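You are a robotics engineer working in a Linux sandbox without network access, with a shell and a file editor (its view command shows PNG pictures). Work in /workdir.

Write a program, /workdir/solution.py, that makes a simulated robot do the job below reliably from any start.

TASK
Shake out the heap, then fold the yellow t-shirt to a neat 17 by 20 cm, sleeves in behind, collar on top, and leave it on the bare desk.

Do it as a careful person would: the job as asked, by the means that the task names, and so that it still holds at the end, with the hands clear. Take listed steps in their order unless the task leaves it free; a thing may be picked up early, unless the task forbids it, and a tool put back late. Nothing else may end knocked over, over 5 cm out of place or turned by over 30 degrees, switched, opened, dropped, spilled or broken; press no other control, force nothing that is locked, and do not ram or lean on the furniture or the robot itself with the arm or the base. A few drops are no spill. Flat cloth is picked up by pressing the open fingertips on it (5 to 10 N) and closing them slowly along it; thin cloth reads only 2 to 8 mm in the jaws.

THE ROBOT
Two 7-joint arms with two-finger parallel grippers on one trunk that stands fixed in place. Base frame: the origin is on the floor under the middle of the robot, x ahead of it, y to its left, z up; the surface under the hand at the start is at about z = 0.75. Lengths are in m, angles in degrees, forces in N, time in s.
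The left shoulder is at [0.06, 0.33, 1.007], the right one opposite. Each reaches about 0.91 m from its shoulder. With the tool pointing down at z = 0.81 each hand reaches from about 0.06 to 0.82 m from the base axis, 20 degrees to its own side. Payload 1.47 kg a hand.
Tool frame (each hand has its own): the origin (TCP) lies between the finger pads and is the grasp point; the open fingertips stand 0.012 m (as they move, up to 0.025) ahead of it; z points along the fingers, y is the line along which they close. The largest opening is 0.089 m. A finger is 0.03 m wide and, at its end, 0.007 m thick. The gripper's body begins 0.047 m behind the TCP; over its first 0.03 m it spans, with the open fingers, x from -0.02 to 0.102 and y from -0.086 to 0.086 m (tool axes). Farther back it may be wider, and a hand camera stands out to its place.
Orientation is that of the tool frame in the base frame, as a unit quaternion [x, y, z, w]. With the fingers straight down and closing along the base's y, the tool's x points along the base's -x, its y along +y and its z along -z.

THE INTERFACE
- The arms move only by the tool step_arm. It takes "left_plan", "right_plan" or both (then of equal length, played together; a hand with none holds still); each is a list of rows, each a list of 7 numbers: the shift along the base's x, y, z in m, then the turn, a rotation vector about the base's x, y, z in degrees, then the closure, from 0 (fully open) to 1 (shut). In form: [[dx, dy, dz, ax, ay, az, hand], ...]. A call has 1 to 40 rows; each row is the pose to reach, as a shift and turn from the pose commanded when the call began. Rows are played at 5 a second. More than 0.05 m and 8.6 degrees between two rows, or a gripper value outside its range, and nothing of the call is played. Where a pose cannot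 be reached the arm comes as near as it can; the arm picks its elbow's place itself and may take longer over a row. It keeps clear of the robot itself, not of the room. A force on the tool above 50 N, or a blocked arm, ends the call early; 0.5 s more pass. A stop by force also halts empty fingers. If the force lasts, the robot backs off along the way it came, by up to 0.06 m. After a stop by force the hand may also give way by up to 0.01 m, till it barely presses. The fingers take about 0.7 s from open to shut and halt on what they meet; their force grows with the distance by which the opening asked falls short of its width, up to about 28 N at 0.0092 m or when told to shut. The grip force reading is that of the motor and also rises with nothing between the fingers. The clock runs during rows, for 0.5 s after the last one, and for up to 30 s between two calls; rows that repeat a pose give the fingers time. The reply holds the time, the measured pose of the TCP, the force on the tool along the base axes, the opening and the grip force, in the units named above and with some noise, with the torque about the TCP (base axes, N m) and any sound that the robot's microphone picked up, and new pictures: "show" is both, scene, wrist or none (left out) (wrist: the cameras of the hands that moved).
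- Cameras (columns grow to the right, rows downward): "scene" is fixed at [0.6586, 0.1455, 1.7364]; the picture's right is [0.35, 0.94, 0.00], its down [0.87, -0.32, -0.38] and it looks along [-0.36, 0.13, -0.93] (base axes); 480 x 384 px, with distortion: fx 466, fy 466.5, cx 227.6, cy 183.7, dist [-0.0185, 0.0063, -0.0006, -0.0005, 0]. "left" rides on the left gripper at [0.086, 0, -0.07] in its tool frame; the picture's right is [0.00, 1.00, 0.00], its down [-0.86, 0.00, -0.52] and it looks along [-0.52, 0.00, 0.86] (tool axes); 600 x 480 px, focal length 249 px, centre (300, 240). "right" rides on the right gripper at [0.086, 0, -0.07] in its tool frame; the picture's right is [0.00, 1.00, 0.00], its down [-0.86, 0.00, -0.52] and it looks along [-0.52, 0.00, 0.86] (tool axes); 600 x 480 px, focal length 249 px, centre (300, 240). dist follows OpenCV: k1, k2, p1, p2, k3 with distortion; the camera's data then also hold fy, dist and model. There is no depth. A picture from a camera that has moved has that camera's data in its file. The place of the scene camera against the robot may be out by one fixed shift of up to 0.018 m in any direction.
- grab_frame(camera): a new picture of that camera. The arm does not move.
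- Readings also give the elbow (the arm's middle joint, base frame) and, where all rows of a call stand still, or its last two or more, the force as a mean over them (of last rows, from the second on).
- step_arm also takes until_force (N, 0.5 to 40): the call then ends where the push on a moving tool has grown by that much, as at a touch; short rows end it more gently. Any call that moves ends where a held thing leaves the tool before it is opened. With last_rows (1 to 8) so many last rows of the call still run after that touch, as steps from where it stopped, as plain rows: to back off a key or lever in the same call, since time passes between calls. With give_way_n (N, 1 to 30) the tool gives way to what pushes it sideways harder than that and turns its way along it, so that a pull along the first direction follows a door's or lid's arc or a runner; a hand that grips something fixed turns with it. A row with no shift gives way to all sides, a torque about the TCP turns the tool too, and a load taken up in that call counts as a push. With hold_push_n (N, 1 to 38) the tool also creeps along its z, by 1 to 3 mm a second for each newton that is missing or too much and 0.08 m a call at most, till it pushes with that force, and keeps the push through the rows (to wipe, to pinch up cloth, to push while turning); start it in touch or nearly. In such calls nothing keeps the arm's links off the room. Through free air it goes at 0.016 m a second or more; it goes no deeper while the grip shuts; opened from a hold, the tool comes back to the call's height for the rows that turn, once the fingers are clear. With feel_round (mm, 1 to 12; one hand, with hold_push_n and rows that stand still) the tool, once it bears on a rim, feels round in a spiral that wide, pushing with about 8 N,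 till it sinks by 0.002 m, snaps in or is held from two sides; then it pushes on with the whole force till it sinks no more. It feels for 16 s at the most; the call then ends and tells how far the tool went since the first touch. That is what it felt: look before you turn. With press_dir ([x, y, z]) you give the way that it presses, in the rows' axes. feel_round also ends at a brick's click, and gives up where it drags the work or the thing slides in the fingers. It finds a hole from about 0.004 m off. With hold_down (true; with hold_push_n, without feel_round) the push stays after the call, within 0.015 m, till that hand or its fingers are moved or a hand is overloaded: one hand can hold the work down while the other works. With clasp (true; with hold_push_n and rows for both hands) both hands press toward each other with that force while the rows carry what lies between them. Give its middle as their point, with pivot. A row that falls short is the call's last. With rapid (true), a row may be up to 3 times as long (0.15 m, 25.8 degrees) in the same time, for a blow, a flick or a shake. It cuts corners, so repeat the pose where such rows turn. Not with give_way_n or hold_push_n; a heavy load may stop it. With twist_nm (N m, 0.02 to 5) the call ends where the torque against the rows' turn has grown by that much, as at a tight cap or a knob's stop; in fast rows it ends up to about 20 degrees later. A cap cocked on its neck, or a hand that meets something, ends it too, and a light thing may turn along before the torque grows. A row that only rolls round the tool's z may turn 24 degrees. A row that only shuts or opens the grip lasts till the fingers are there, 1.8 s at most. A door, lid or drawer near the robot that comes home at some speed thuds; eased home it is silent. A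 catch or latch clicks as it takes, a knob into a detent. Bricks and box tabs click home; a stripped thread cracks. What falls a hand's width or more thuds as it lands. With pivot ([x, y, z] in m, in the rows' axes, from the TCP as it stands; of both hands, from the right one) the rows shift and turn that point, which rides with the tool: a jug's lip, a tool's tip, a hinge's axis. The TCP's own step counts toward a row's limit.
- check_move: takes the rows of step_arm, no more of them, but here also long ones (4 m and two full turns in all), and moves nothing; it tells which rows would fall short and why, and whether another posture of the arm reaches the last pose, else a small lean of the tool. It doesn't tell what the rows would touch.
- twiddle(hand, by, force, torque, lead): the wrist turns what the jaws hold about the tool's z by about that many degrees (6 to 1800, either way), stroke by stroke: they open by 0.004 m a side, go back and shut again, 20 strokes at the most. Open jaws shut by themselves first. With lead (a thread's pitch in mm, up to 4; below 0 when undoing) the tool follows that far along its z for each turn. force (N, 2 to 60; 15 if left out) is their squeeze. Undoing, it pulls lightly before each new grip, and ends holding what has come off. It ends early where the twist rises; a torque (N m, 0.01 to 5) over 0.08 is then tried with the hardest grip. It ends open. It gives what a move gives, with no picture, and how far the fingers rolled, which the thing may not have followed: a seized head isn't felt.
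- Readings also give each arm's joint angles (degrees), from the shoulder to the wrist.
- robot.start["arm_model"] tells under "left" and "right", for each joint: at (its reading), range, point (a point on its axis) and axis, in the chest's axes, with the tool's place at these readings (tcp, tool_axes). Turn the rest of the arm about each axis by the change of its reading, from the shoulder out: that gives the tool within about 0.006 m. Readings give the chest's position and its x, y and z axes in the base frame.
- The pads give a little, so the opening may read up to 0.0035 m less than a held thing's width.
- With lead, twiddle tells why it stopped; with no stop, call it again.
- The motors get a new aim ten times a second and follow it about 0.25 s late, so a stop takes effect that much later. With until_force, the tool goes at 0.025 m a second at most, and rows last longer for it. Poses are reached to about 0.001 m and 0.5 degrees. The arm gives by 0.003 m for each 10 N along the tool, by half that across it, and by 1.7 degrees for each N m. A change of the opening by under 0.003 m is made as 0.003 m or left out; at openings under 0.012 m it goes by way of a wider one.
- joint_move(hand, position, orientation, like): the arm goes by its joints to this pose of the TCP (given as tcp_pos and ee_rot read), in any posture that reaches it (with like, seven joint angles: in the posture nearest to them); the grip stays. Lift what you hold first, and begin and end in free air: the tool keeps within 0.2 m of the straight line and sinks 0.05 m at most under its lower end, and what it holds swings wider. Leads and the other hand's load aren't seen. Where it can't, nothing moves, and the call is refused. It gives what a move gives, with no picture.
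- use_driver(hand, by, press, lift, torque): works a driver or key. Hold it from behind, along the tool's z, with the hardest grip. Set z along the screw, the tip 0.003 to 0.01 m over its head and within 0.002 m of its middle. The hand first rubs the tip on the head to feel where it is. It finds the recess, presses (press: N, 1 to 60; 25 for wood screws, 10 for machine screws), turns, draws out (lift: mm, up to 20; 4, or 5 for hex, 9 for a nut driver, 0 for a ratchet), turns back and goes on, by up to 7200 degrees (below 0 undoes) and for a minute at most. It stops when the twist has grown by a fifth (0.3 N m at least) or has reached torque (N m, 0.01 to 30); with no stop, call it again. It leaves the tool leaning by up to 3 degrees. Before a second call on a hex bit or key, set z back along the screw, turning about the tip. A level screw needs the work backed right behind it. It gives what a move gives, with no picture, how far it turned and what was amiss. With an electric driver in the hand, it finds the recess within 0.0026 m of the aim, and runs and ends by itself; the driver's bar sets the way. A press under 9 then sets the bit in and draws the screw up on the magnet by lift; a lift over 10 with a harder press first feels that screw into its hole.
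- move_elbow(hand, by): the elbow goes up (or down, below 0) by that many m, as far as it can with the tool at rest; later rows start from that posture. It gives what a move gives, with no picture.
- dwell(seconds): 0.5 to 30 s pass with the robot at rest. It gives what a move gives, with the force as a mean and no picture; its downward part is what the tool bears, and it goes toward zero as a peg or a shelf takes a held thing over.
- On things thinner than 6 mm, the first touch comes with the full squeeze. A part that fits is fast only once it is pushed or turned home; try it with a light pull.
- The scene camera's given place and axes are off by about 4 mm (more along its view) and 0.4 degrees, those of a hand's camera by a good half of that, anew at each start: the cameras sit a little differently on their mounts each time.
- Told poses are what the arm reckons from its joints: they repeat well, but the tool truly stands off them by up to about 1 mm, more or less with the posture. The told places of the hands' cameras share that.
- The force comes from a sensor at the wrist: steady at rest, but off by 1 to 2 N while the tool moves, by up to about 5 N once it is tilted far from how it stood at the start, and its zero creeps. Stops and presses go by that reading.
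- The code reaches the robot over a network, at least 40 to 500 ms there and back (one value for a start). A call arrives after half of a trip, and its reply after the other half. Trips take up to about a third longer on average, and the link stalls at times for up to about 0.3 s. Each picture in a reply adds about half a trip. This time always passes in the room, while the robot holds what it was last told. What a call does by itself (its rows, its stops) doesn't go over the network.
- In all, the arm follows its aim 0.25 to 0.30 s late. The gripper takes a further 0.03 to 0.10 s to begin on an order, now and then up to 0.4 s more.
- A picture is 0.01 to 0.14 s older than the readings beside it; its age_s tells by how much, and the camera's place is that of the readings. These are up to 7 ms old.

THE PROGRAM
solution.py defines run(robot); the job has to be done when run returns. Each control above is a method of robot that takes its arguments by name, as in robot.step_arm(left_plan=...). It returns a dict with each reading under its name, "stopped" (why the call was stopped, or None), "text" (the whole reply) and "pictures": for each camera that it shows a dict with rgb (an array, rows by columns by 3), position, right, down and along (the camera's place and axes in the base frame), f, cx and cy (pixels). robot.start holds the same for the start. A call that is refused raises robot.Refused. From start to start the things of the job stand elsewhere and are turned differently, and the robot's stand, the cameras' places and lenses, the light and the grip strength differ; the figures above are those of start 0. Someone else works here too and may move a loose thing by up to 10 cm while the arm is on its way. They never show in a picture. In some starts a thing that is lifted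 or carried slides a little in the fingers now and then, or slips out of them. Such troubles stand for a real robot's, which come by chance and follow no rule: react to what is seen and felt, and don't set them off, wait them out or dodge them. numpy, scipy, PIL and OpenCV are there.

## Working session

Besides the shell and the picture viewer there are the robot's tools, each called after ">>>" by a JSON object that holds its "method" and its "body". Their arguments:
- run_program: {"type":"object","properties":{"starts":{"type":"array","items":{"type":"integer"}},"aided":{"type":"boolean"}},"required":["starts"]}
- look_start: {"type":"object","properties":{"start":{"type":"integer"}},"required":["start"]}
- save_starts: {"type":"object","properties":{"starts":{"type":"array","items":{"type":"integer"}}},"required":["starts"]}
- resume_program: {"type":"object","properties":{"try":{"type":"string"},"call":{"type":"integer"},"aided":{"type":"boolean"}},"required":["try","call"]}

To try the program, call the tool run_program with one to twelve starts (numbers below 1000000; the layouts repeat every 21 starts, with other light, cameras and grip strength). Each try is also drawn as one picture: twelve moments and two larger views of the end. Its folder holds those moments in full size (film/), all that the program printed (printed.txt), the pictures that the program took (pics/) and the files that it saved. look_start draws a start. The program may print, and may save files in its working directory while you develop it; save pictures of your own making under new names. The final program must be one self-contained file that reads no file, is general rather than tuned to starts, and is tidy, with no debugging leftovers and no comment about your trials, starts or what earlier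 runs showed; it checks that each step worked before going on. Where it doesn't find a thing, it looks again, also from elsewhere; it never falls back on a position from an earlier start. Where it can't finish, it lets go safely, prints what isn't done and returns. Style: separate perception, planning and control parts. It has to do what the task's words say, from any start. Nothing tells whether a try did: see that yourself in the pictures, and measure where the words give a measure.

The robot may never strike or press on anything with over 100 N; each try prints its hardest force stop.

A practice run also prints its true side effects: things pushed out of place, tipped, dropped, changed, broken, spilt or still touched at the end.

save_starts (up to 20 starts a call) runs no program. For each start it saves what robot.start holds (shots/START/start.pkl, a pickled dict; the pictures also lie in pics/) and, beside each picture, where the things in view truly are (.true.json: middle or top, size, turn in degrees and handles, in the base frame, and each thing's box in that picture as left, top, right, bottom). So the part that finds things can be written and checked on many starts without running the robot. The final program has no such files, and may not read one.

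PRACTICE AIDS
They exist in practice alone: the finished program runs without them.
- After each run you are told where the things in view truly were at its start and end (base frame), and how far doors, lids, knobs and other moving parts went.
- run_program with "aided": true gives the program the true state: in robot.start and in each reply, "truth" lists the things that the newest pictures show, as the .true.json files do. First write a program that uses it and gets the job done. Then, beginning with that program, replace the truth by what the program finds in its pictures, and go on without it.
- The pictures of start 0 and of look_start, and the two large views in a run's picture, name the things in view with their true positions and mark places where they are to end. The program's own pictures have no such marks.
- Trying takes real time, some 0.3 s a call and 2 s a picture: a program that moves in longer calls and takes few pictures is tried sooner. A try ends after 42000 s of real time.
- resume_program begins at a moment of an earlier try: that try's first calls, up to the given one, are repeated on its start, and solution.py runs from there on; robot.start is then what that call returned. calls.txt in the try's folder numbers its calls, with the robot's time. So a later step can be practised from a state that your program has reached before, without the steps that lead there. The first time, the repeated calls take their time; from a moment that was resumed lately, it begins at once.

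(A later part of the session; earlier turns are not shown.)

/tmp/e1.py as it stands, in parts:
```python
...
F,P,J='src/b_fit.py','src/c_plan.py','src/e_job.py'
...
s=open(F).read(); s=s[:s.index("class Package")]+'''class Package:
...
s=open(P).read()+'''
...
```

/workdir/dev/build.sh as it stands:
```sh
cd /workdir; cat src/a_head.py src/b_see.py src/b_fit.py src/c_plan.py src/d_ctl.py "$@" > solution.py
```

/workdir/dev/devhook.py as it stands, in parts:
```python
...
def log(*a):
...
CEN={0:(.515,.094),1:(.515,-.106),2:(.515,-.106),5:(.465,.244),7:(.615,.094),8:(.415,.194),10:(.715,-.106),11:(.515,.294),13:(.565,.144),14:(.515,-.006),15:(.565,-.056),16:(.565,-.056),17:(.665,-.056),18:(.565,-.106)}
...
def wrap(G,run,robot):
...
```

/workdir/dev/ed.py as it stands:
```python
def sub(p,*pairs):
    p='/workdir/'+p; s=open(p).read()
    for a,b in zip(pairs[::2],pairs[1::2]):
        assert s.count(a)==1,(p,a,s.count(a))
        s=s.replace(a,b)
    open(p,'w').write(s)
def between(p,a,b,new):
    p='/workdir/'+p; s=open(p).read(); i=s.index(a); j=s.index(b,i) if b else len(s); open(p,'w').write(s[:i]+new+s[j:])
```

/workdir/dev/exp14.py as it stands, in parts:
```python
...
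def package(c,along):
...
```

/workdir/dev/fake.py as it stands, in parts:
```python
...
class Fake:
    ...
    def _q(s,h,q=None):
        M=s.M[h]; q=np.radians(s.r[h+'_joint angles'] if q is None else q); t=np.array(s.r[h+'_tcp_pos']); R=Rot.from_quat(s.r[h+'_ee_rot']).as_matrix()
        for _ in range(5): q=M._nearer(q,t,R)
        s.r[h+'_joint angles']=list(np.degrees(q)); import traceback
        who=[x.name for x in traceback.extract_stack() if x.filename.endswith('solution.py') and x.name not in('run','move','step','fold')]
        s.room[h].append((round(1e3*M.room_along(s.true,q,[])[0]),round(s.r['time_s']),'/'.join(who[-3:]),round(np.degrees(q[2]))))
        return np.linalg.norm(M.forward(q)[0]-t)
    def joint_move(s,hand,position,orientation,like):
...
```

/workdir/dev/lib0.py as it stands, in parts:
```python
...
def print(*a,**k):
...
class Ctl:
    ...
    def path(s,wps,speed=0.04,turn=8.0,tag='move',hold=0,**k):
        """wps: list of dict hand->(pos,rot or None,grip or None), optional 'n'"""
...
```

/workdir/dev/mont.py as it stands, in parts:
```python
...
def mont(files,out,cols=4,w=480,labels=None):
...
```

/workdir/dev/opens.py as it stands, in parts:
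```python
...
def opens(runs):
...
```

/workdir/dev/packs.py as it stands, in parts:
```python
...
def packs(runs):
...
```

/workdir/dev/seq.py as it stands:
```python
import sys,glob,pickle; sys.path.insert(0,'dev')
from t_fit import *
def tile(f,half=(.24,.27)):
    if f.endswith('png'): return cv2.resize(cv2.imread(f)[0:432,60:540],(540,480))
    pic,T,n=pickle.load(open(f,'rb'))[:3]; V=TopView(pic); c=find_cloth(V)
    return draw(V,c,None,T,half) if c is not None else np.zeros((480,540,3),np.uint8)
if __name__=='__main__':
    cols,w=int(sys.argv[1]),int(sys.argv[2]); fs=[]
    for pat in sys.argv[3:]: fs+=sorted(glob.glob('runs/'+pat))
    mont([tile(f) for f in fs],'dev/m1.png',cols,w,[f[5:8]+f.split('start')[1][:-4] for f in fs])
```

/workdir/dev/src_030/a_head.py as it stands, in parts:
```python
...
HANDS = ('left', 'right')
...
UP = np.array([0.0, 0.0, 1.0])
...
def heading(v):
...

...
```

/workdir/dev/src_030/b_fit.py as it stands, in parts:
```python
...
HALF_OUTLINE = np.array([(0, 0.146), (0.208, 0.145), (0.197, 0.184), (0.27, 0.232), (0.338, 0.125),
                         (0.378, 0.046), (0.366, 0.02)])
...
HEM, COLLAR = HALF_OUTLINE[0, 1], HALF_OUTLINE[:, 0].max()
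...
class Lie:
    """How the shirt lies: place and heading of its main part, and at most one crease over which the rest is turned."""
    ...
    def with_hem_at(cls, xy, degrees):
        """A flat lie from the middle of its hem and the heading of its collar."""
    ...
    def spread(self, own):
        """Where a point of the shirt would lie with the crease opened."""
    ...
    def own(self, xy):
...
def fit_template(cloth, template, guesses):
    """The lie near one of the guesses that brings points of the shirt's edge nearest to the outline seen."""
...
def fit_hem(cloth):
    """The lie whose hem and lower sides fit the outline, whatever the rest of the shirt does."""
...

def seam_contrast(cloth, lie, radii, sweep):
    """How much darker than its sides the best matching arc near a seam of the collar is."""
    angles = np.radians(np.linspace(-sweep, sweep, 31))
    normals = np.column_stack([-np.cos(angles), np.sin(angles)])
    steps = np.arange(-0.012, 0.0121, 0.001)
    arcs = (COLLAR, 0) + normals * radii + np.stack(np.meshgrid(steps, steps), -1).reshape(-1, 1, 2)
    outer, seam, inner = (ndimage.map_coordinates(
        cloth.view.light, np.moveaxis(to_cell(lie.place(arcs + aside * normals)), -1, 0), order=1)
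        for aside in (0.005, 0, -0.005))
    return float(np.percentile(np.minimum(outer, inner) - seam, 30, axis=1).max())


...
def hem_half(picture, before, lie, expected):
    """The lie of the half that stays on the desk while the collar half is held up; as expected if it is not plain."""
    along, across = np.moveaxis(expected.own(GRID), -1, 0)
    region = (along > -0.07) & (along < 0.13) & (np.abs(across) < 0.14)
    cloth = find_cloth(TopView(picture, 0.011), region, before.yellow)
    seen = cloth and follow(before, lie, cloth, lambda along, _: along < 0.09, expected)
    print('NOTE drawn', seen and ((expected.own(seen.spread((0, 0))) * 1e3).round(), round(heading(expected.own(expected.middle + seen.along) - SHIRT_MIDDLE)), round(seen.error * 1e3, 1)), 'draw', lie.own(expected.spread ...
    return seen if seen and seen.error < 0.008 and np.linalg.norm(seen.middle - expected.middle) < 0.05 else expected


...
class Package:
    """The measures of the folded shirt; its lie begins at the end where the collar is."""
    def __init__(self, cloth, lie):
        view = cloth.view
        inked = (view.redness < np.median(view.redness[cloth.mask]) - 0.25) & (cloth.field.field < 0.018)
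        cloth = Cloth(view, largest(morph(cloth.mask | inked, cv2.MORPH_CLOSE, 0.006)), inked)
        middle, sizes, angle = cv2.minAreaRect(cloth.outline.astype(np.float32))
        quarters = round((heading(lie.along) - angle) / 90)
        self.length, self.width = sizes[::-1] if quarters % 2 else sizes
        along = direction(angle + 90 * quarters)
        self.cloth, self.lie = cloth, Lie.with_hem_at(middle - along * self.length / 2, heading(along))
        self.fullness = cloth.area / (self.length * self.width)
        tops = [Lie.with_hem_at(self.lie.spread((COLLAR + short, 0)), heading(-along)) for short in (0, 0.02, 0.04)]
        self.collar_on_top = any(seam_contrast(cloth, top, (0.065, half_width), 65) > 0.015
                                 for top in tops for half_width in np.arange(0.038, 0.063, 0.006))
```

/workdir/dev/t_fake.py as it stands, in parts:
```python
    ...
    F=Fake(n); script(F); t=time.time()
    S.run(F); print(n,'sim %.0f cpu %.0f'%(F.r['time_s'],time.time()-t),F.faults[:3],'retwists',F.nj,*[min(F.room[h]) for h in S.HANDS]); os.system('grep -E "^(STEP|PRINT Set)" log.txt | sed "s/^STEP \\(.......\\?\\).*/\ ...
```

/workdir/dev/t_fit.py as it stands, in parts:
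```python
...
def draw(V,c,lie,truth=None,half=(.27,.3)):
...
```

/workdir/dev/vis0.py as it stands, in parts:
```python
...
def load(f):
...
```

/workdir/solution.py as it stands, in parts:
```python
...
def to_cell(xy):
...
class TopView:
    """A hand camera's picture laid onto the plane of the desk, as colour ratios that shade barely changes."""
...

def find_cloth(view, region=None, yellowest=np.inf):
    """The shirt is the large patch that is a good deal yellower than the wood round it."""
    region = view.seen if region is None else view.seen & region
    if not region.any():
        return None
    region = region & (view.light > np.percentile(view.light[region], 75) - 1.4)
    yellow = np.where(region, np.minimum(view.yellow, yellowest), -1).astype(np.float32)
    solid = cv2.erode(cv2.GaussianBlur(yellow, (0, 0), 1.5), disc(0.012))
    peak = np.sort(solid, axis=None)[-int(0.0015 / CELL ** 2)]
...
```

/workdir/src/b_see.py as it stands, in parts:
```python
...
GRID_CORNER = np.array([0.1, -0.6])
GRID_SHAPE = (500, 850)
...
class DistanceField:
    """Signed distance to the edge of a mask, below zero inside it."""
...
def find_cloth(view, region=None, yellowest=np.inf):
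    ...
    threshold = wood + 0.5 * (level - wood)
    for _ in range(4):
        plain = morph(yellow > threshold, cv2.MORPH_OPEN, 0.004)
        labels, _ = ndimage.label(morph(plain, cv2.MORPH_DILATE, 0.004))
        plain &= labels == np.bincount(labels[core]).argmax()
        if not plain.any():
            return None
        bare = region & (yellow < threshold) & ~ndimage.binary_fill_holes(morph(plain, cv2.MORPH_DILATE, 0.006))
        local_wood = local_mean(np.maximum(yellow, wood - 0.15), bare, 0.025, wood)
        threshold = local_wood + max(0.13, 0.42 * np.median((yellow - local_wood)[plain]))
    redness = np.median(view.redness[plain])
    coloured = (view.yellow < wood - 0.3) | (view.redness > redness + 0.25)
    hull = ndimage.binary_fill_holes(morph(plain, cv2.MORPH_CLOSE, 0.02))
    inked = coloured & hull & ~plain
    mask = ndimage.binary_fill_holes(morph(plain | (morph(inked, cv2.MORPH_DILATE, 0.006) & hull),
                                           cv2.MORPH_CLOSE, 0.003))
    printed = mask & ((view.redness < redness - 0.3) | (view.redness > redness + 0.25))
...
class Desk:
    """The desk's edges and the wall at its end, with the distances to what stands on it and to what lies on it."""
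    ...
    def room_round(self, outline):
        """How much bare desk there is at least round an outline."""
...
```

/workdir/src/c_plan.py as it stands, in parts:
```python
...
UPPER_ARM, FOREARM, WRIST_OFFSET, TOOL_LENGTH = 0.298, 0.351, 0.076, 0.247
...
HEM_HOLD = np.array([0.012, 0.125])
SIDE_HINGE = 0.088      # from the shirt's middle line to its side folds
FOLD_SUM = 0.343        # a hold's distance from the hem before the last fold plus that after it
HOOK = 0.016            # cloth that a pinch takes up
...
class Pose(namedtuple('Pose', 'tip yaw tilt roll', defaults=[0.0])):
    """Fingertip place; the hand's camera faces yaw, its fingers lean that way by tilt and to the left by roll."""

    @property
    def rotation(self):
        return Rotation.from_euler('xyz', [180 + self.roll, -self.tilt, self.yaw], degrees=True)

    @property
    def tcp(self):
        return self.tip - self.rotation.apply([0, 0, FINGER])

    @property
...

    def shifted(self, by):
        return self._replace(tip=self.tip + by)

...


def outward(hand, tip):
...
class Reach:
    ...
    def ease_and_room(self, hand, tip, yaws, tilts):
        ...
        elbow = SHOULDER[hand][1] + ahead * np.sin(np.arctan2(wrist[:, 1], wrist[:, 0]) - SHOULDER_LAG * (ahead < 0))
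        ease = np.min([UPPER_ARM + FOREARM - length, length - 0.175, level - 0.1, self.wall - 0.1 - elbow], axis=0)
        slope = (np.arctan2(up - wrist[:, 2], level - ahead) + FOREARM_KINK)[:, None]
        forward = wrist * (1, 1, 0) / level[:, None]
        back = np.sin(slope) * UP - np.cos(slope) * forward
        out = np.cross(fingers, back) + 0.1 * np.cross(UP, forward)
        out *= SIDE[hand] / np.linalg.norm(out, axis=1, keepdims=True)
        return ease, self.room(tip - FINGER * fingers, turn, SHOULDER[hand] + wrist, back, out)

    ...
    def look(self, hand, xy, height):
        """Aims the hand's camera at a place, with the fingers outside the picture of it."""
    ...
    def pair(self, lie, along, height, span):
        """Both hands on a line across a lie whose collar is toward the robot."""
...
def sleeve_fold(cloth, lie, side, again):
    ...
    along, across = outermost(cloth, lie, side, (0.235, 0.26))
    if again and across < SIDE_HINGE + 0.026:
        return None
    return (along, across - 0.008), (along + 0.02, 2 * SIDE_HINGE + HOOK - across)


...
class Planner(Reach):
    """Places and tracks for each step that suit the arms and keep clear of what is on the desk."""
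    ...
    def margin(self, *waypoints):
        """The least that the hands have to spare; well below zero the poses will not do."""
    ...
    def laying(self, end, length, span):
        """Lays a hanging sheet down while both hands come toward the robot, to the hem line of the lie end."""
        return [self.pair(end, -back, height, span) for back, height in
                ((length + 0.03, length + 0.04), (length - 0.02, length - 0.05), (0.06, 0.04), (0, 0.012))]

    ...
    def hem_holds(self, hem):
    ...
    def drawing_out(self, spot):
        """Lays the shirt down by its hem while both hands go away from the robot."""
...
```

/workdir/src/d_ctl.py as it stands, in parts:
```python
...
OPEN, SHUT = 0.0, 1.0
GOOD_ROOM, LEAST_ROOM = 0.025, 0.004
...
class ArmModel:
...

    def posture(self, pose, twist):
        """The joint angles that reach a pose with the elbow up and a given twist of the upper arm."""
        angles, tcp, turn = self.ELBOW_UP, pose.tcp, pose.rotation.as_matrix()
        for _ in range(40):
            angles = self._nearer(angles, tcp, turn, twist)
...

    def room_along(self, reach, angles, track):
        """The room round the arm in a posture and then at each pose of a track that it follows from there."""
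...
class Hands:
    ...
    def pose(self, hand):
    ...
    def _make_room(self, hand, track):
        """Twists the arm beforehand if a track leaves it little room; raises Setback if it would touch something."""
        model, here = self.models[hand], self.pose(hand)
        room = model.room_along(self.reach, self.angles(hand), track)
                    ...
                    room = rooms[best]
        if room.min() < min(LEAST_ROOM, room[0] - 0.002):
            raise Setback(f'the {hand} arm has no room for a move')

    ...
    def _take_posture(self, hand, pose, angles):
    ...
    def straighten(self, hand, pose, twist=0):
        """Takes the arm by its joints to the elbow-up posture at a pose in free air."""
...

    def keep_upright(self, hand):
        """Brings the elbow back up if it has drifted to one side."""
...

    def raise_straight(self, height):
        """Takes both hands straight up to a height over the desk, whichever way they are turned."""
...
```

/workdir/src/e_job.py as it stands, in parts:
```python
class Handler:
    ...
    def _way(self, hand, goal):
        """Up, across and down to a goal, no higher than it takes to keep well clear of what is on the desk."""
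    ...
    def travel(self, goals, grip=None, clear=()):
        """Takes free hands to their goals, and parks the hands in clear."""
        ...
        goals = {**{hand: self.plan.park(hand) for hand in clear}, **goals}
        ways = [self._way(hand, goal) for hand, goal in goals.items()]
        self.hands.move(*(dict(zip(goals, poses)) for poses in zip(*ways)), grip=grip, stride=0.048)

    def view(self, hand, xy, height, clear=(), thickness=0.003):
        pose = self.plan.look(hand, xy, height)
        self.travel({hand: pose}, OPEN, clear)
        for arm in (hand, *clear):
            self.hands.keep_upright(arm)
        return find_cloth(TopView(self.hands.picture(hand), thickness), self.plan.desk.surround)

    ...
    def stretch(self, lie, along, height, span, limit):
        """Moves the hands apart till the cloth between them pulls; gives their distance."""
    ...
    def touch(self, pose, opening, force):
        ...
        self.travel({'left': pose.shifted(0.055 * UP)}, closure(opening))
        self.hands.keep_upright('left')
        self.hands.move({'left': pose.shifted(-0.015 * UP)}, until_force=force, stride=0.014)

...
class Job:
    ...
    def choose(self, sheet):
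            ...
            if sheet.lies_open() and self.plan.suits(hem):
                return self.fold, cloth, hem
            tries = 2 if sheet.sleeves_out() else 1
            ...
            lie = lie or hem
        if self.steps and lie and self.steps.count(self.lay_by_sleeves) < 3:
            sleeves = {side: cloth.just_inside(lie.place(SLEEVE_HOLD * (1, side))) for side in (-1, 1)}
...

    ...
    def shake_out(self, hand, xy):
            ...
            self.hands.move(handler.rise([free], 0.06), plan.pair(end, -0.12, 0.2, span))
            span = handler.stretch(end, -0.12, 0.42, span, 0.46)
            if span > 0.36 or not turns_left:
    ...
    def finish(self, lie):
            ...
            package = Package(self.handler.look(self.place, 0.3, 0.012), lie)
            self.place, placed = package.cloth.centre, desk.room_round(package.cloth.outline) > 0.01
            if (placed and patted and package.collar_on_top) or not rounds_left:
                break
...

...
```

```bash
cd /workdir; PYTHONPATH=dev python - <<'E'
from ed import *
sub('src/d_ctl.py','''    def posture(self, pose, twist):
        """The joint angles that reach a pose with the elbow up and a given twist of the upper arm."""
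        angles, tcp, turn = self.ELBOW_UP, pose.tcp, pose.rotation.as_matrix()
''','''    def posture(self, pose, twist, angles=ELBOW_UP):
        """The joint angles near those given that reach a pose with a twist of the upper arm, in degrees."""
        tcp, turn = pose.tcp, pose.rotation.as_matrix()
''')
between('src/d_ctl.py','        model, here = self.models[hand], self.pose(hand)','        if room.min() < min(LEAST_ROOM',
'''        model, here, angles = self.models[hand], self.pose(hand), self.angles(hand)
        room = model.room_along(self.reach, angles, track)
        if room.min() < min(GOOD_ROOM, room[0] - 0.002) and here.height > 0.008:
            rooms = {twist: model.room_along(self.reach, model.posture(here, twist, angles), track).min()
                     for twist in (0, -20, 20)}
            twist = max(rooms, key=lambda twist: min(rooms[twist], 1.5 * GOOD_ROOM))
            if rooms[twist] > room.min() + 0.006:
                self.swing_elbow(hand, twist)
                room = model.room_along(self.reach, self.angles(hand), track)
''')
between('src/d_ctl.py','    def keep_upright(','    def raise_straight(',
'''    def swing_elbow(self, hand, twist):
        """Twists the upper arm with the hand in place, in the smaller steps the nearer the hand is to the desk."""
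        here, now = self.pose(hand), np.degrees(self.angles(hand)[2])
        free = max(0.002, here.height - 0.015 * abs(np.sin(np.radians(here.tilt))))
        with contextlib.suppress(self.robot.Refused):
            for stage in np.linspace(now, twist, 2 + int(abs(twist - now) / (150 * np.sqrt(free))))[1:]:
                self._take_posture(hand, here, self.models[hand].posture(here, stage, self.angles(hand)))

    def keep_upright(self, *hands):
        """Brings an elbow back up if it has drifted to one side."""
        for hand in hands:
            if abs(self.angles(hand)[2]) > np.radians(25):
                self.swing_elbow(hand, 0)

''')
sub('src/d_ctl.py','here.height > 0.008','here.gap > 0.005','''        free = max(0.002, here.height - 0.015 * abs(np.sin(np.radians(here.tilt))))
''','','np.sqrt(free)','np.sqrt(here.gap)')
sub('src/c_plan.py','''    def shifted(self, by):
        return self._replace''','''    @property
    def gap(self):
        """How high the lower corner of the fingers is over the desk."""
        return max(0.001, self.height - 0.015 * abs(np.sin(np.radians(self.tilt))))

    def shifted(self, by):
        return self._replace''')
sub('src/e_job.py','''        for arm in (hand, *clear):
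            self.hands.keep_upright(arm)
''','''        self.hands.keep_upright(hand, *clear)
''','''            span = handler.stretch(end, -0.12, 0.42''','''            self.hands.keep_upright(*HANDS)
            span = handler.stretch(end, -0.12, 0.42''')
sub('dev/fake.py',"        return np.linalg.norm(M.forward","        s.Q[h].append(np.degrees(q)); return np.linalg.norm(M.forward","s.nj=0;","s.nj=0; s.Q={h:[] for h in S.HANDS};")
sub('dev/t_fake.py',"for h in S.HANDS]);","for h in S.HANDS],*[(int(np.abs(F.Q[h])[:,4].max()),int(np.array(F.Q[h])[:,5].min())) for h in S.HANDS]);",'"^(STEP|PRINT Set)"','"^PRINT Set"','''" "; echo;''','''" ";''')
E
python - <<'E'
import re,glob,numpy as np
Q=np.array([eval(q) for f in glob.glob('runs/0[23][07]*/log.txt') for q in re.findall(r' q(\[.*?\])',open(f).read())]); print(len(Q),Q.min(0),Q.max(0),(abs(Q[:,4])>80).sum(),(Q[:,5]<5).sum())
E
cat > dev/dry.sh <<'E'
cd /workdir; sh dev/build.sh src/e_job.py dev/wrap.py; (python dev/t_fake.py 0 1 5 7 8 10 > /tmp/a.txt 2>&1 &  python dev/t_fake.py 3 11 13 14 15 17 18 > /tmp/b.txt 2>&1; wait); cat /tmp/a.txt /tmp/b.txt | grep -vE "^(Folded|time up)" | cut -c1-330
E
sh dev/dry.sh
```

```text
7292 [ -94  -61 -122   18  -84  -13 -167] [104  96  89 168  68 114 158] 1 69
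0 sim 701 cpu 20 [] retwists 8 (69, 192, 'fold_flap/pinch/travel', 23) (22, 73, 'shake_out/lay', -8) (36, 20) (35, 23)
1 sim 692 cpu 18 [] retwists 8 (25, 395, 'shake_out/shake', -22) (37, 70, 'shake_out/lay', -6) (56, 19) (65, 19)
5 sim 653 cpu 19 [] retwists 7 (57, 197, 'fold_flap/pinch/travel', 16) (22, 73, 'shake_out/lay', -5) (25, 19) (42, 5)
7 sim 691 cpu 19 [] retwists 4 (57, 188, 'fold_flap/pinch/travel', 20) (31, 68, 'shake_out/lay', -5) (31, 23) (55, -4)
8 sim 664 cpu 19 [] retwists 12 (76, 15, 'shake_out/pinch/travel', 26) (20, 74, 'shake_out/lay', -8) (26, 20) (65, 14)
10 sim 657 cpu 20 [] retwists 4 (47, 586, 'shake_out/lay', 14) (46, 103, 'lay_by_sleeves/lay', 19) (43, 18) (56, -1)
3 sim 707 cpu 21 [] retwists 8 (6, 0, '__init__/survey/raise_straight', -24) (26, 65, 'shake_out/lay', 14) (48, 31) (58, 21)
11 sim 657 cpu 18 [('right', array([ 0.45, -0.02,  1.04]), np.float64(0.007)), ('right', array([ 0.44, -0.06,  1.05]), np.float64(0.011)), ('right', array([ 0.42, -0.1 ,  1.06]), np.float64(0.006))] retwists 78 (55, 222, 'fold_flap/pinch/travel', 106) (21, 71, 'shake_out/lay', -6) (110, 29) (157, -3)
13 sim 697 cpu 20 [] retwists 6 (77, 193, 'fold_flap/pinch/travel', 18) (34, 72, 'shake_out/lay', -4) (25, 21) (54, -4)
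14 sim 691 cpu 19 [] retwists 5 (38, 139, 'fold_flap/pinch/travel', -3) (29, 68, 'shake_out/lay', -8) (36, 22) (48, 21)
15 sim 693 cpu 19 [] retwists 6 (44, 138, 'fold_flap/pinch/travel', -16) (23, 68, 'shake_out/lay', -9) (40, 24) (58, 24)
17 sim 697 cpu 21 [] retwists 8 (56, 0, '__init__/survey/raise_straight', -41) (25, 66, 'shake_out/lay', 18) (42, 28) (56, 1)
18 sim 692 cpu 19 [] retwists 8 (6, 0, '__init__/survey/raise_straight', -27) (36, 68, 'shake_out/lay', -5) (45, 24) (47, 21)
```

```bash
cd /workdir; cat > dev/short.py <<'E'
import sys,re
for l in sys.stdin: print(re.sub(r' F\[.*?\]| [gw][0-9.]+|\[\d+\] ','',re.sub(r'(\.\d\d)\d+',r'\1',re.sub(r'np.float64\((.*?)\)',r'\1',l.rstrip()))).replace(', ',',')[:200])
E
grep -n "swing_elbow" /tmp/f/000_start32/log.txt | cut -d: -f1 | paste -s -d' '; n=$(grep -n "swing_elbow" /tmp/f/000_start32/log.txt | cut -d: -f1 | sed -n 4p); sed -n "$((n-8)),$((n+22))p" /tmp/f/000_start32/log.txt | python dev/short.py
```

```text
14 28 82 89 90 99 100 101 116 117 130 131 144 145 158 159 165 166 167 168 173 174 175 194 195 196 200 201 206 207 208 212 213 218 219 224 225 229 230 234 235 239 240 244 245 249 250 254 255 256 260 261 266 267 272 273 277 278 282 283 287 288 292 293 297 298 302 303 304 311 312 326 327 335 356 377 378 399
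#70 t=120.40 view/travel/move l:[0.35,0.47,1.17] q[-55,-42,12,123,22,84,-45] r:[0.34,-0.36,1.10] q[38,-53,-25,133,-23,87,20]
#71 t=122.70 view/keep_upright/swing_elbow r:[0.34,-0.36,1.10] q[-1,-45,-4,134,-2,81,-4]
#72 grab_frame left
LOOK 7 S2 call 72
SHEET a89 lie 0.7 hem 0.3 front None print 0
STEP draw_out 122.70
#73 t=127.70 pinch/travel/move l:[0.58,0.59,0.80] q[-52,39,30,96,-24,51,15] r:[0.58,0.34,0.80] q[38,77,31,46,-55,20,27]
#74 t=129.10 draw_out/pinch/move l:[0.58,0.59,0.76] q[-51,42,28,97,-26,47,16]
#75 t=131.40 move/_make_room/swing_elbow r:[0.58,0.34,0.80] q[43,74,16,49,-33,15,18]
#76 t=133.70 move/_make_room/swing_elbow r:[0.58,0.34,0.80] q[51,72,3,51,-7,12,4]
#77 t=135.10 draw_out/pinch/move r:[0.58,0.34,0.76] q[51,78,3,46,-6,11,4]
#78 t=136.30 run/draw_out/pinch l:[0.58,0.59,0.76] q[-51,42,28,97,-26,47,16] r:[0.58,0.34,0.76] q[51,78,3,46,-6,11,4]
#79 t=137.50 run/draw_out/pinch l:[0.58,0.59,0.77] q[-51,42,29,97,-25,48,16] r:[0.58,0.34,0.77] q[51,77,3,47,-6,11,4]
#80 t=142.50 run/draw_out/move l:[0.32,0.61,1.03] q[-77,-19,26,122,9,75,-8] r:[0.32,0.35,1.03] q[63,37,10,62,-7,59,3]
#81 t=146.50 run/draw_out/move l:[0.60,0.58,0.78] q[-51,43,32,94,-28,52,17] r:[0.55,0.32,0.77] q[77,75,-40,67,-2,4,53]
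#82 t=147.50 draw_out/let_go/move l:[0.60,0.58,0.78] q[-51,43,32,94,-28,52,17] r:[0.55,0.32,0.77] q[77,75,-40,67,-2,4,53]
#83 t=148.90 draw_out/let_go/move l:[0.60,0.58,0.85] q[-53,37,35,92,-24,59,14] r:[0.55,0.31,0.84] q[87,74,-53,76,0,-4,60]
#84 t=153.70 view/travel/move l:[0.29,0.47,1.17] q[-65,-49,9,126,24,92,-55] r:[0.34,-0.36,1.10] q[165,45,-175,134,5,81,-12]
#85 t=156.00 view/keep_upright/swing_elbow r:[0.34,-0.36,1.10] q[98,67,-147,130,41,104,-53]
#86 t=158.30 view/keep_upright/swing_elbow r:[0.34,-0.36,1.10] q[91,71,-146,129,44,109,-58]
#87 t=160.60 view/keep_upright/swing_elbow r:[0.34,-0.36,1.10] q[91,71,-146,129,44,109,-58]
#88 grab_frame left
LOOK 8 S3 call 88
SHEET a119 lie 0.9 hem 0.7 front None print 0
STEP fold 160.60
STEP fold_flap 160.60 -1 [0.25 0.21] [ 0.27 -0.03 ]
#89 t=163.80 pinch/travel/move l:[0.37,0.70,0.80] q[-70,19,21,125,-11,38,-49] r:[0.34,-0.36,1.10] q[91,71,-146,129,44,109,-58]
#90 t=165.20 fold_flap/pinch/move l:[0.37,0.70,0.76] q[-69,23,19,125,-14,34,-47]
#91 t=166.40 fold_sides/fold_flap/pinch l:[0.37,0.70,0.76] q[-69,23,19,125,-14,34,-47]
#92 t=167.60 fold_sides/fold_flap/pinch l:[0.37,0.70,0.77] q[-69,23,19,125,-13,34,-48]
#93 t=171.60 fold_flap/lay_over/move l:[0.32,0.46,0.79] q[-60,-15,37,164,19,30,-47]
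```

```bash
cd /workdir; PYTHONPATH=dev python - <<'E'
from ed import *
sub('src/d_ctl.py','''        with contextlib.suppress(self.robot.Refused):
            for stage in np.linspace(now, twist, 2 + int(abs(twist - now) / (150 * np.sqrt(here.gap))))[1:]:
                self._take_posture(hand, here, self.models[hand].posture(here, stage, self.angles(hand)))
''','''        with contextlib.suppress(self.robot.Refused):
            if here.gap > 0.25:
                self.straighten(hand, here, twist)
                return
            for stage in np.linspace(now, twist, 2 + int(abs(twist - now) / (150 * np.sqrt(here.gap))))[1:]:
                self._take_posture(hand, here, self.models[hand].posture(here, stage, self.angles(hand)))
''','np.radians(25)','np.radians(28)')
sub('src/e_job.py','''        self.hands.keep_upright(hand, *clear)
''','','''        self.hands.keep_upright('left')
''','','''        ways = [self._way(hand, goal)''','''        self.hands.keep_upright(*goals)
        ways = [self._way(hand, goal)''','''        pose = self.plan.look(hand, xy, height)
        self.travel({hand: pose}, OPEN, clear)
''','''        self.travel({hand: self.plan.look(hand, xy, height)}, OPEN, clear)
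''')
sub('src/c_plan.py','''        ease = np.min([UPPER_ARM + FOREARM - length, length - 0.175, level - 0.1, self.wall - 0.1 - elbow], axis=0)
''','','''        out = np.cross(fingers, back) + 0.1 * np.cross(UP, forward)
''','''        hinge, left = np.cross(fingers, back), np.cross(UP, forward)
        ease = np.min([UPPER_ARM + FOREARM - length, length - 0.175, level - 0.1, self.wall - 0.1 - elbow,
                       0.012 + 0.1 * (hinge * left).sum(1)], axis=0)
        out = hinge + 0.1 * left
''')
E
sh dev/dry.sh; cat > dev/t_plan.py <<'E'
"""plan per layout from the real desk maps"""
import sys,pickle,time; sys.path[:0]=['.','dev']
import importlib; S=importlib.import_module(sys.argv[1] if len(sys.argv)>1 else 'solution'); globals().update({k:v for k,v in vars(S).items() if not k.startswith('__')})
from devhook import CEN
def desk(n):
    D=Desk.__new__(Desk); D.near,D.far,D.left,a,b=pickle.load(open(f'dev/desk{n}.pkl','rb'))
    D.clearance,D.bareness=(DistanceField(np.unpackbits(m).reshape(GRID_SHAPE)>0,GRID_CORNER) for m in(a,b)); return D
if __name__=='__main__':
  for n in (0,2,3,5,7,8,10,11,13,14,16,17,18):
    try: D=desk(n)
    except FileNotFoundError: continue
    t=time.time(); P=Planner(D); t=time.time()-t; o=np.array([D.near,D.left-.64]); f=lambda xy:'%3.0f,%3.0f'%tuple(1e3*(xy-o)); e=P.drawing_out(P.spot)[-1]; r=e['right']
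    print('%2d %.1fs'%(n,t),'trail',f(P.trail_middle['left'])[4:],f(P.trail_middle['right'])[4:],'sheet',f(P.sheet_end.spread((0,0))),'slv',f(P.sleeves_end.spread((0,0))),'spot',f(P.spot.spread((0,0))),'%.0f'%heading(-P.spot.along),'m %.0f'%(1e3*P.margin(e)),'swing %.0f tilt %.0f'%(r.yaw-outward('right',r.tip),r.tilt),'holds %.0f'%(1e3*P.margin(P.hem_holds(P.spot))))
E
cat dev/src_030/{a_head,b_see,b_fit,c_plan}.py > dev/sol030.py; python dev/t_plan.py; python dev/t_plan.py sol030
```

```text
0 sim 694 cpu 19 [] retwists 5 (69, 187, 'fold_flap/pinch/travel', -10) (22, 68, 'shake_out/lay', -8) (34, 20) (35, 23)
1 sim 693 cpu 17 [] retwists 8 (27, 629, 'look/view/travel', -18) (37, 70, 'shake_out/lay', -6) (50, 21) (64, 18)
5 sim 667 cpu 18 [] retwists 13 (57, 197, 'fold_flap/pinch/travel', 20) (21, 73, 'shake_out/lay', -6) (34, 19) (41, 13)
7 sim 705 cpu 17 [] retwists 6 (43, 188, 'fold_flap/pinch/travel', 20) (31, 68, 'shake_out/lay', -5) (40, 23) (53, 13)
8 sim 672 cpu 17 [] retwists 15 (76, 15, 'shake_out/pinch/travel', 26) (20, 74, 'shake_out/lay', -8) (26, 20) (65, 17)
10 sim 695 cpu 18 [] retwists 5 (43, 331, 'look/view/travel', -29) (39, 227, 'fold_across/lay_over/let_go', 22) (43, 22) (59, 13)
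3 sim 707 cpu 19 [] retwists 8 (6, 0, '__init__/survey/raise_straight', -24) (26, 65, 'shake_out/lay', 14) (48, 30) (37, 24)
11 sim 687 cpu 20 [] retwists 7 (40, 198, 'fold_flap/pinch/travel', 10) (20, 136, 'draw_out', -4) (27, 21) (62, 7)
13 sim 705 cpu 18 [] retwists 5 (61, 190, 'fold_flap/pinch/travel', 7) (30, 68, 'shake_out/lay', -4) (37, 21) (50, 13)
14 sim 693 cpu 17 [] retwists 6 (38, 139, 'fold_flap/pinch/travel', -2) (29, 68, 'shake_out/lay', -5) (37, 22) (38, 20)
15 sim 691 cpu 17 [] retwists 6 (44, 138, 'fold_flap/pinch/travel', -16) (23, 68, 'shake_out/lay', -6) (40, 24) (51, 21)
17 sim 696 cpu 18 [] retwists 8 (56, 0, '__init__/survey/raise_straight', -41) (25, 66, 'shake_out/lay', 18) (42, 30) (53, 13)
18 sim 688 cpu 17 [] retwists 6 (6, 0, '__init__/survey/raise_straight', -27) (36, 65, 'shake_out/lay', 25) (44, 24) (45, 20)
 0 3.5s trail 180  60 sheet  65,120 slv  80,160 spot 383,226 -0 m 16 swing 0 tilt 28 holds 3
 2 3.3s trail 180 160 sheet  65,220 slv  80,220 spot 387,216 0 m 23 swing 0 tilt 0 holds 23
 3 5.0s trail 200 160 sheet  65,200 slv  50,240 spot 385,280 -0 m 21 swing 0 tilt 35 holds 9
 5 3.6s trail 160 -20 sheet  65,160 slv  80,180 spot 378,193 -0 m 10 swing -16 tilt 42 holds -1
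 7 3.9s trail 140  40 sheet  65,200 slv  50,200 spot 376,184 -0 m 10 swing 0 tilt 40 holds -1
 8 4.0s trail 180 100 sheet  65,120 slv  50,160 spot 378,216 -0 m 14 swing 0 tilt 25 holds 5
10 4.6s trail 180 120 sheet  65,200 slv  80,220 spot 365,244 -3 m 12 swing 0 tilt 40 holds 0
11 4.9s trail 120 -20 sheet  65,100 slv  50,180 spot 326,171 -0 m -5 swing 0 tilt 42 holds -12
13 3.3s trail 160  20 sheet  65,160 slv  80,180 spot 370,200 -0 m 10 swing 0 tilt 40 holds 4
14 3.4s trail 180 140 sheet  65,180 slv  80,220 spot 391,305 0 m 20 swing 0 tilt 25 holds 6
16 3.2s trail 180 140 sheet  65,200 slv  80,220 spot 391,288 -0 m 24 swing 0 tilt 25 holds 10
17 3.7s trail 160  80 sheet  65,180 slv  80,180 spot 369,262 -0 m 9 swing 0 tilt 42 holds 1
18 2.9s trail 200 160 sheet  65,220 slv  80,220 spot 386,290 -0 m 24 swing 0 tilt 18 holds 11
 0 0.7s trail 160 260 sheet  65,120 slv  80,160 spot 383,226 -0 m 16 swing 0 tilt 28 holds 11
 2 0.7s trail 180 260 sheet  65,200 slv  80,180 spot 383,186 -0 m 41 swing 0 tilt 0 holds 40
 3 1.0s trail 220 300 sheet  65,160 slv  50,240 spot 371,242 0 m 17 swing 0 tilt 25 holds 4
 5 0.6s trail 160 300 sheet  65,180 slv  50,200 spot 359,234 -0 m 10 swing 0 tilt 52 holds -2
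 7 0.7s trail 140 300 sheet  65,200 slv  80,200 spot 373,219 -0 m 10 swing 0 tilt 52 holds -2
 8 0.8s trail 180 200 sheet  65,120 slv  50,160 spot 378,216 -0 m 14 swing 0 tilt 28 holds 9
10 1.1s trail 200 140 sheet  65,200 slv  80,220 spot 363,226 0 m 15 swing 0 tilt 40 holds 9
11 1.1s trail 100 260 sheet  65,140 slv  50,160 spot 333,166 -0 m -1 swing 0 tilt 52 holds -4
13 0.8s trail 120 300 sheet  65,160 slv  80,180 spot 382,200 0 m 13 swing 0 tilt 50 holds 7
14 0.8s trail 160 260 sheet  65,200 slv  80,220 spot 383,296 -0 m 23 swing 0 tilt 22 holds 9
16 0.7s trail 180 280 sheet  65,200 slv  80,220 spot 385,297 -0 m 24 swing 0 tilt 25 holds 10
17 1.3s trail 180 240 sheet  65,180 slv  80,260 spot 362,264 -0 m 16 swing 0 tilt 42 holds 7
18 0.6s trail 200 280 sheet  65,200 slv  80,220 spot 386,296 -0 m 22 swing 0 tilt 18 holds 8
```

```bash
cd /workdir; PYTHONPATH=dev python - <<'E'
from ed import *
sub('src/b_fit.py','''def seam_contrast(''','''def toward_neck(cloth, hem):
    """The lie turned about the middle of its hem so that its middle line runs through the neck."""
    shoulder = np.vstack([np.linspace(HALF_OUTLINE[4], HALF_OUTLINE[5], 8), HALF_OUTLINE[6]])
    template = np.vstack([shoulder, shoulder * (1, -1)])
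    aside = hem.own(fit_template(cloth, template, [hem.numbers]).spread((0.36, 0)))[1]
    return Lie.with_hem_at(hem.spread((0, 0)), heading(COLLAR * hem.along + np.clip(aside, -0.02, 0.02) * hem.across))


def seam_contrast(''')
sub('src/c_plan.py','''        return [self.pair(end, -back, height, span) for back, height in
                ((length + 0.03, length + 0.04), (length - 0.02, length - 0.05), (0.06, 0.04), (0, 0.012))]''',
'''        slope = np.linspace((length - 0.02, length - 0.05), (0.06, 0.04), 3)
        return [self.pair(end, -back, height, span)
                for back, height in ((length + 0.03, length + 0.04), *slope, (0, 0.012))]''')
E
sh dev/build.sh src/e_job.py dev/wrap.py; cat > dev/t_neck3.py <<'E'
import sys; sys.path[:0]=['.','dev']
from opens import *
R=[]
for name,c,T in opens('018,026,027,030'):
    h=fit_hem(c); l=toward_neck(c,h); n=np.array(T['neck'][:2]); R.append((h.own(n)[1],l.own(n)[1]))
R=np.array(R)*1e3; print(R.T.round().astype(int).tolist(),R.mean(0),R.std(0))
E
python dev/t_neck3.py
```

```text
[[28, -8, 1, 10, -1, 11, 2, 9, 15, 6, 2, 12, 4, 16, 1, 10, -6, 6, 20, 8, 35, 0, 15, 4, 12, 16, 15, 10, 18, 7], [11, 1, 5, 1, -1, 11, 3, 3, 5, 3, 0, 8, 2, 11, 0, 6, 0, 1, 4, 2, 16, 6, -1, 5, -3, 6, 4, 5, 5, -5]] [9.28738129 3.77825949] [9.07177115 4.46371524]
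```

```bash
cd /workdir; cat > dev/t_seg2.py <<'E'
import sys,glob,pickle,inspect; sys.path[:0]=['.','dev']
from seq import *
import solution as S
src=inspect.getsource(S.find_cloth).replace('def find_cloth','def find2').replace(sys.argv[1],sys.argv[2]); exec(src,vars(S))
out=[]
for f in sorted(glob.glob('runs/030*/look*.pkl')):
    pic,T,n=pickle.load(open(f,'rb'))[:3]; V=TopView(pic); a,b=S.find_cloth(V),S.find2(V)
    if a is None or b is None:
        if a is not b: print(f,a is None,b is None)
        continue
    out.append((max(a.field(b.outline).max(),b.field(a.outline).max()),f))
out.sort(reverse=True); print(len(out),[round(o[0]*1e3) for o in out[:20]]); ims=[];L=[]
for _,f in out[:10]:
    pic,T,n=pickle.load(open(f,'rb'))[:3]; V=TopView(pic); a,b=S.find_cloth(V),S.find2(V)
    V.rgb=V.rgb.copy(); V.rgb[tuple(np.round(to_cell(b.outline)).astype(int).T)]=(0,255,255); ims.append(draw(V,a,None,T,(.24,.27))); L.append(f[14:-4])
mont(ims,'dev/m1.png',5,380,L)
E
python dev/t_seg2.py "wood - 0.15" "wood - 0.07"
```

```text
329 [135, 107, 103, 97, 85, 53, 38, 35, 35, 33, 31, 30, 29, 29, 25, 25, 23, 23, 23, 21]
```

View /workdir/dev/m1.png

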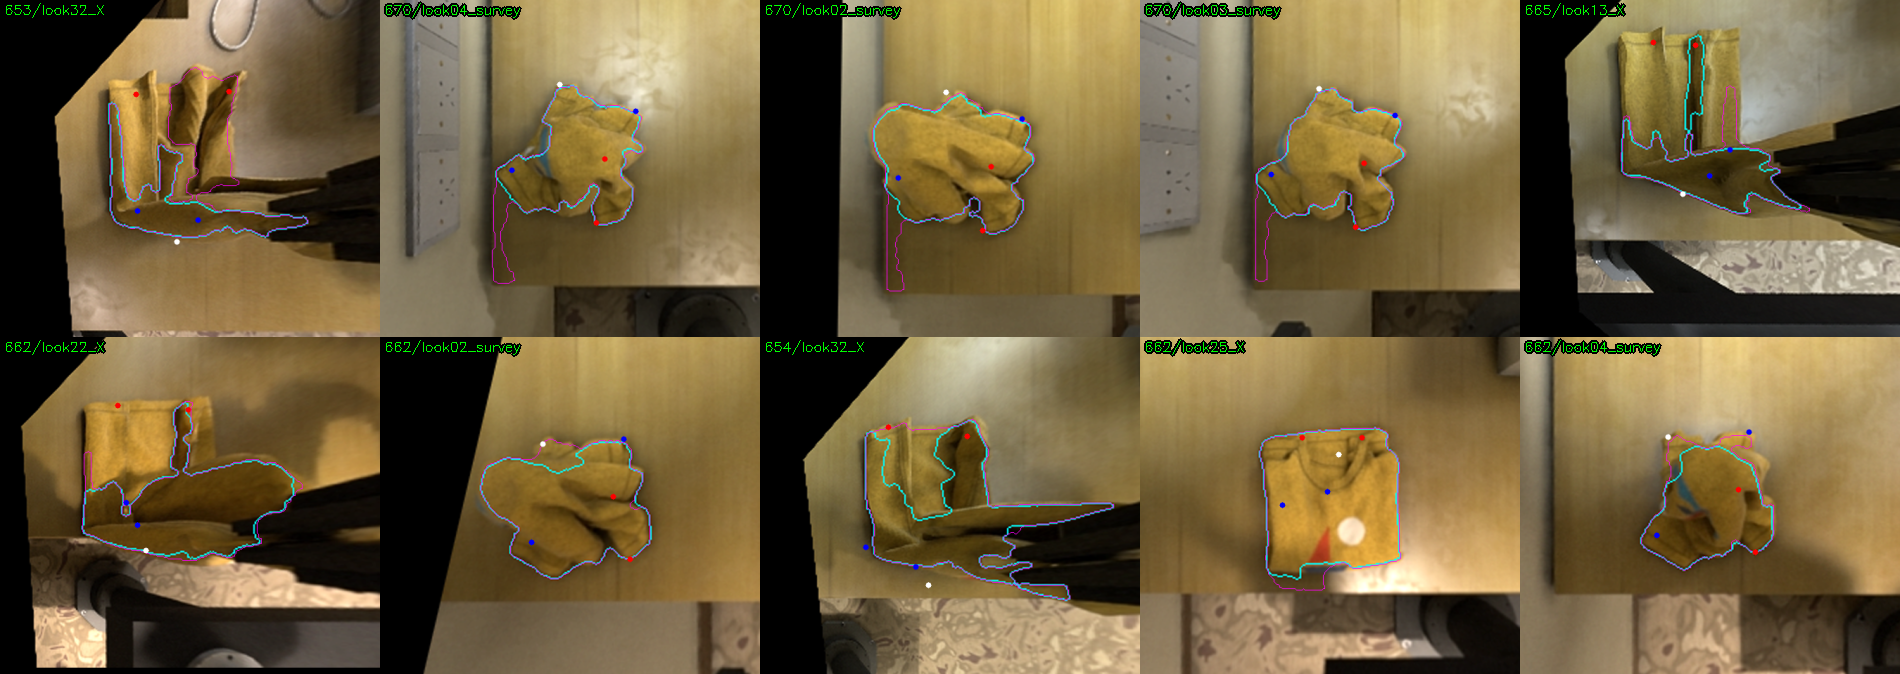

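```bash
cd /workdir; PYTHONPATH=dev python - <<'E'
from ed import *
sub('src/b_see.py','np.maximum(yellow, wood - 0.15), bare','np.maximum(yellow, wood - 0.08), bare')
sub('src/c_plan.py',"SIDE_HINGE = 0.088      # from the shirt's middle line to its side folds","SLEEVE_HINGE, HEM_HINGE = 0.081, 0.086    # from the shirt's middle line to its side folds",
'across < SIDE_HINGE + 0.026','across < SLEEVE_HINGE + 0.028','(along + 0.02, 2 * SIDE_HINGE + HOOK','(along + 0.02, 2 * SLEEVE_HINGE + HOOK')
s=open('src/c_plan.py').read().replace('SIDE_HINGE','HEM_HINGE'); open('src/c_plan.py','w').write(s)
sub('src/e_job.py','return self.fold, cloth, hem','return self.fold, cloth, toward_neck(cloth, hem)',
'if self.steps and lie and self.steps.count(self.lay_by_sleeves) < 3:','if self.steps and lie and max(map(self.steps.count, (self.lay_by_sleeves, self.draw_out))) < 3:')
E
sh dev/build.sh src/e_job.py dev/wrap.py; cat > dev/t_neck2.py <<'E'
import sys; sys.path[:0]=['.','dev']
from packs import *
import time
R=[];last=None
def score(p,lie,asides):
    tops=[Lie.with_hem_at(lie.spread((COLLAR+s,a)),heading(-lie.along)) for s in(0,.02,.04) for a in asides]
    return max(seam_contrast(p.cloth,t,(.065,w),65) for t in tops for w in np.arange(.038,.063,.006))
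for name,c,T in packs(sys.argv[1]):
    p=Package(c,last[1] if last and last[0]==name[:7] else Lie([*c.centre,np.pi])); last=name[:7],p.lie
    rev=Lie.with_hem_at(p.lie.spread((p.length,0)),heading(-p.lie.along))
    R.append((name,*np.round(1e3*np.array([score(p,p.lie,(0,)),score(p,p.lie,(-.012,.012)),score(p,rev,(-.012,.012)),T['neck'][2]-.75,c.print_area*10])).astype(int).tolist()))
print([r for r in R if r[1]<=16 or r[4]>22]); A=np.array([r[1:] for r in R]); print(np.percentile(A,[0,5,25,50,95,100],axis=0).T)
E
python dev/t_neck2.py 026,027,030
```

```text
[('026 588/17', 3, 3, -5, 39, 10), ('026 605/17', -3, -3, -15, 37, 9), ('026 610/19', -16, -16, -14, 42, 8), ('027 630/16', 44, 44, -5, 24, 10), ('027 634/16', 30, 30, -17, 32, 10), ('027 641/17', -4, -4, -2, 13, 9), ('027 641/19', 10, 10, -4, 20, 9), ('027 644/16', 15, 15, -4, 6, 8), ('027 644/18', -17, -17, -3, -12, 7), ('030 651/30', -11, 52, -10, 13, 9), ('030 651/31', -1, 56, -5, 14, 9), ('030 651/32', -1, 57, -15, 13, 9), ('030 651/33', -2, 68, -12, 13, 8), ('030 651/34', -3, 54, -9, 13, 8), ('030 653/33', 70, 70, -1, 37, 9), ('030 656/17', 27, 27, -2, 25, 4), ('030 659/18', -15, -9, -3, 46, 8), ('030 659/19', -6, 45, -9, 12, 9), ('030 659/20', -2, 51, -7, 12, 9), ('030 659/21', 5, 46, -14, 10, 8), ('030 661/34', -9, 37, -8, 11, 9), ('030 661/35', 1, 46, -15, 13, 9), ('030 661/36', -10, 53, -12, 12, 9), ('030 661/37', -14, 54, -10, 12, 9), ('030 667/14', 4, 38, -5, 9, 8), ('030 667/15', 9, 58, -6, 6, 9), ('030 670/16', -6, 43, -12, 33, 9)]
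[[-17.   -12.95   2.5   28.5   68.65  72.  ]
 [-17.    -3.65  31.5   46.5   68.65  72.  ]
 [-17.   -15.   -11.25  -8.    -1.35   3.  ]
 [-12.     6.     7.75  11.5   37.    46.  ]
 [  4.     7.     8.     9.    10.    10.  ]]
```

```bash
cd /workdir; PYTHONPATH=dev python - <<'E'
from ed import *
sub('src/b_fit.py','''        tops = [Lie.with_hem_at(self.lie.spread((COLLAR + short, 0)), heading(-along)) for short in (0, 0.02, 0.04)]
''','''        tops = [Lie.with_hem_at(self.lie.spread((COLLAR + short, aside)), heading(-along))
                for short in (0, 0.02, 0.04) for aside in (-0.012, 0.012)]
''')
between('src/b_fit.py',"    print('NOTE drawn'","    return seen if seen and",'')
sub('src/e_job.py','''            self.place, placed = package.cloth.centre, desk.room_round(package.cloth.outline) > 0.01
''','''            self.place, lie = package.cloth.centre, package.lie
            placed = desk.room_round(package.cloth.outline) > 0.01
''')
E
ls runs/030_start667 | head -40 | paste -s -d' '; ls runs/030_start667/pics | head -12 | paste -s -d' '; sed -n '1,3p;20,24p' runs/030_start667/calls.txt | cut -c1-300; cat runs/030_start667/pics/$(ls runs/030_start667/pics | grep json | grep -v true | tail -1) | tr -d ' \n' | cut -c1-600; echo; sh dev/dry.sh | cut -c1-150; awk 'length>120{print FILENAME": "FNR}' src/*.py
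```

```text
calls.txt film film.png log.txt look01_survey.pkl look02_survey.pkl look03_survey.pkl look04_survey.pkl look05_S1.pkl look06_S1.pkl look07_S2.pkl look08_S3.pkl look09_F.pkl look10_F.pkl look11_F.pkl look12_F.pkl look13_X.pkl look14_X.pkl look15_X.pkl look16_X.pkl pics printed.txt solution.py
000_left.json 000_left.png 000_right.json 000_right.png 000_scene.json 000_scene.png 005_left.json 005_left.png 008_left.json 008_left.png 010_left.json 010_left.png
1 1.4 s step_arm
2 5.0 s joint_move
3 9.3 s joint_move
20 42.2 s grab_frame
21 44.6 s step_arm
22 46.5 s step_arm
23 48.5 s step_arm
24 50.1 s step_arm
{"position":[0.5285,0.2326,1.1672],"right":[-0.0028,-1.0,0.0003],"down":[-0.98,0.0027,0.1986],"along":[-0.1986,0.0002,-0.9801],"f":249.4,"cx":300.0,"cy":240.0,"age_s":0.023}

0 sim 697 cpu 23 [] retwists 6 (69, 187, 'fold_flap/pinch/travel', -10) (22, 68, 'shake_out/lay', -8) (37, 21) (52, 23)
1 sim 691 cpu 22 [] retwists 7 (27, 627, 'look/view/travel', -18) (37, 70, 'shake_out/lay', -6) (50, 21) (62, 18)
5 sim 668 cpu 22 [] retwists 13 (57, 197, 'fold_flap/pinch/travel', 21) (21, 73, 'shake_out/lay', -6) (34, 19) (41, 13)
7 sim 708 cpu 21 [] retwists 7 (43, 188, 'fold_flap/pinch/travel', 21) (31, 68, 'shake_out/lay', -5) (40, 23) (51, 13)
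8 sim 670 cpu 22 [] retwists 13 (76, 15, 'shake_out/pinch/travel', 26) (16, 74, 'shake_out/lay', -8) (30, 20) (65, 16)
10 sim 696 cpu 22 [] retwists 5 (44, 331, 'look/view/travel', -29) (39, 228, 'fold_across/lay_over/let_go', 22) (43, 21) (59, 13)
3 sim 698 cpu 23 [] retwists 6 (6, 0, '__init__/survey/raise_straight', -24) (26, 65, 'shake_out/lay', 14) (50, 17) (51, 30)
11 sim 687 cpu 24 [] retwists 7 (40, 198, 'fold_flap/pinch/travel', 9) (20, 136, 'draw_out', -4) (27, 21) (62, 7)
13 sim 706 cpu 22 [] retwists 5 (61, 190, 'fold_flap/pinch/travel', 5) (30, 68, 'shake_out/lay', -4) (29, 21) (50, 13)
14 sim 695 cpu 22 [] retwists 7 (38, 139, 'fold_flap/pinch/travel', -2) (29, 68, 'shake_out/lay', -5) (37, 22) (51, 20)
15 sim 691 cpu 22 [] retwists 6 (44, 138, 'fold_flap/pinch/travel', -16) (23, 68, 'shake_out/lay', -6) (40, 24) (54, 22)
17 sim 696 cpu 22 [] retwists 8 (56, 0, '__init__/survey/raise_straight', -41) (25, 66, 'shake_out/lay', 18) (43, 30) (53, 13)
18 sim 688 cpu 21 [] retwists 6 (6, 0, '__init__/survey/raise_straight', -27) (36, 65, 'shake_out/lay', 25) (44, 24) (45, 20)
```

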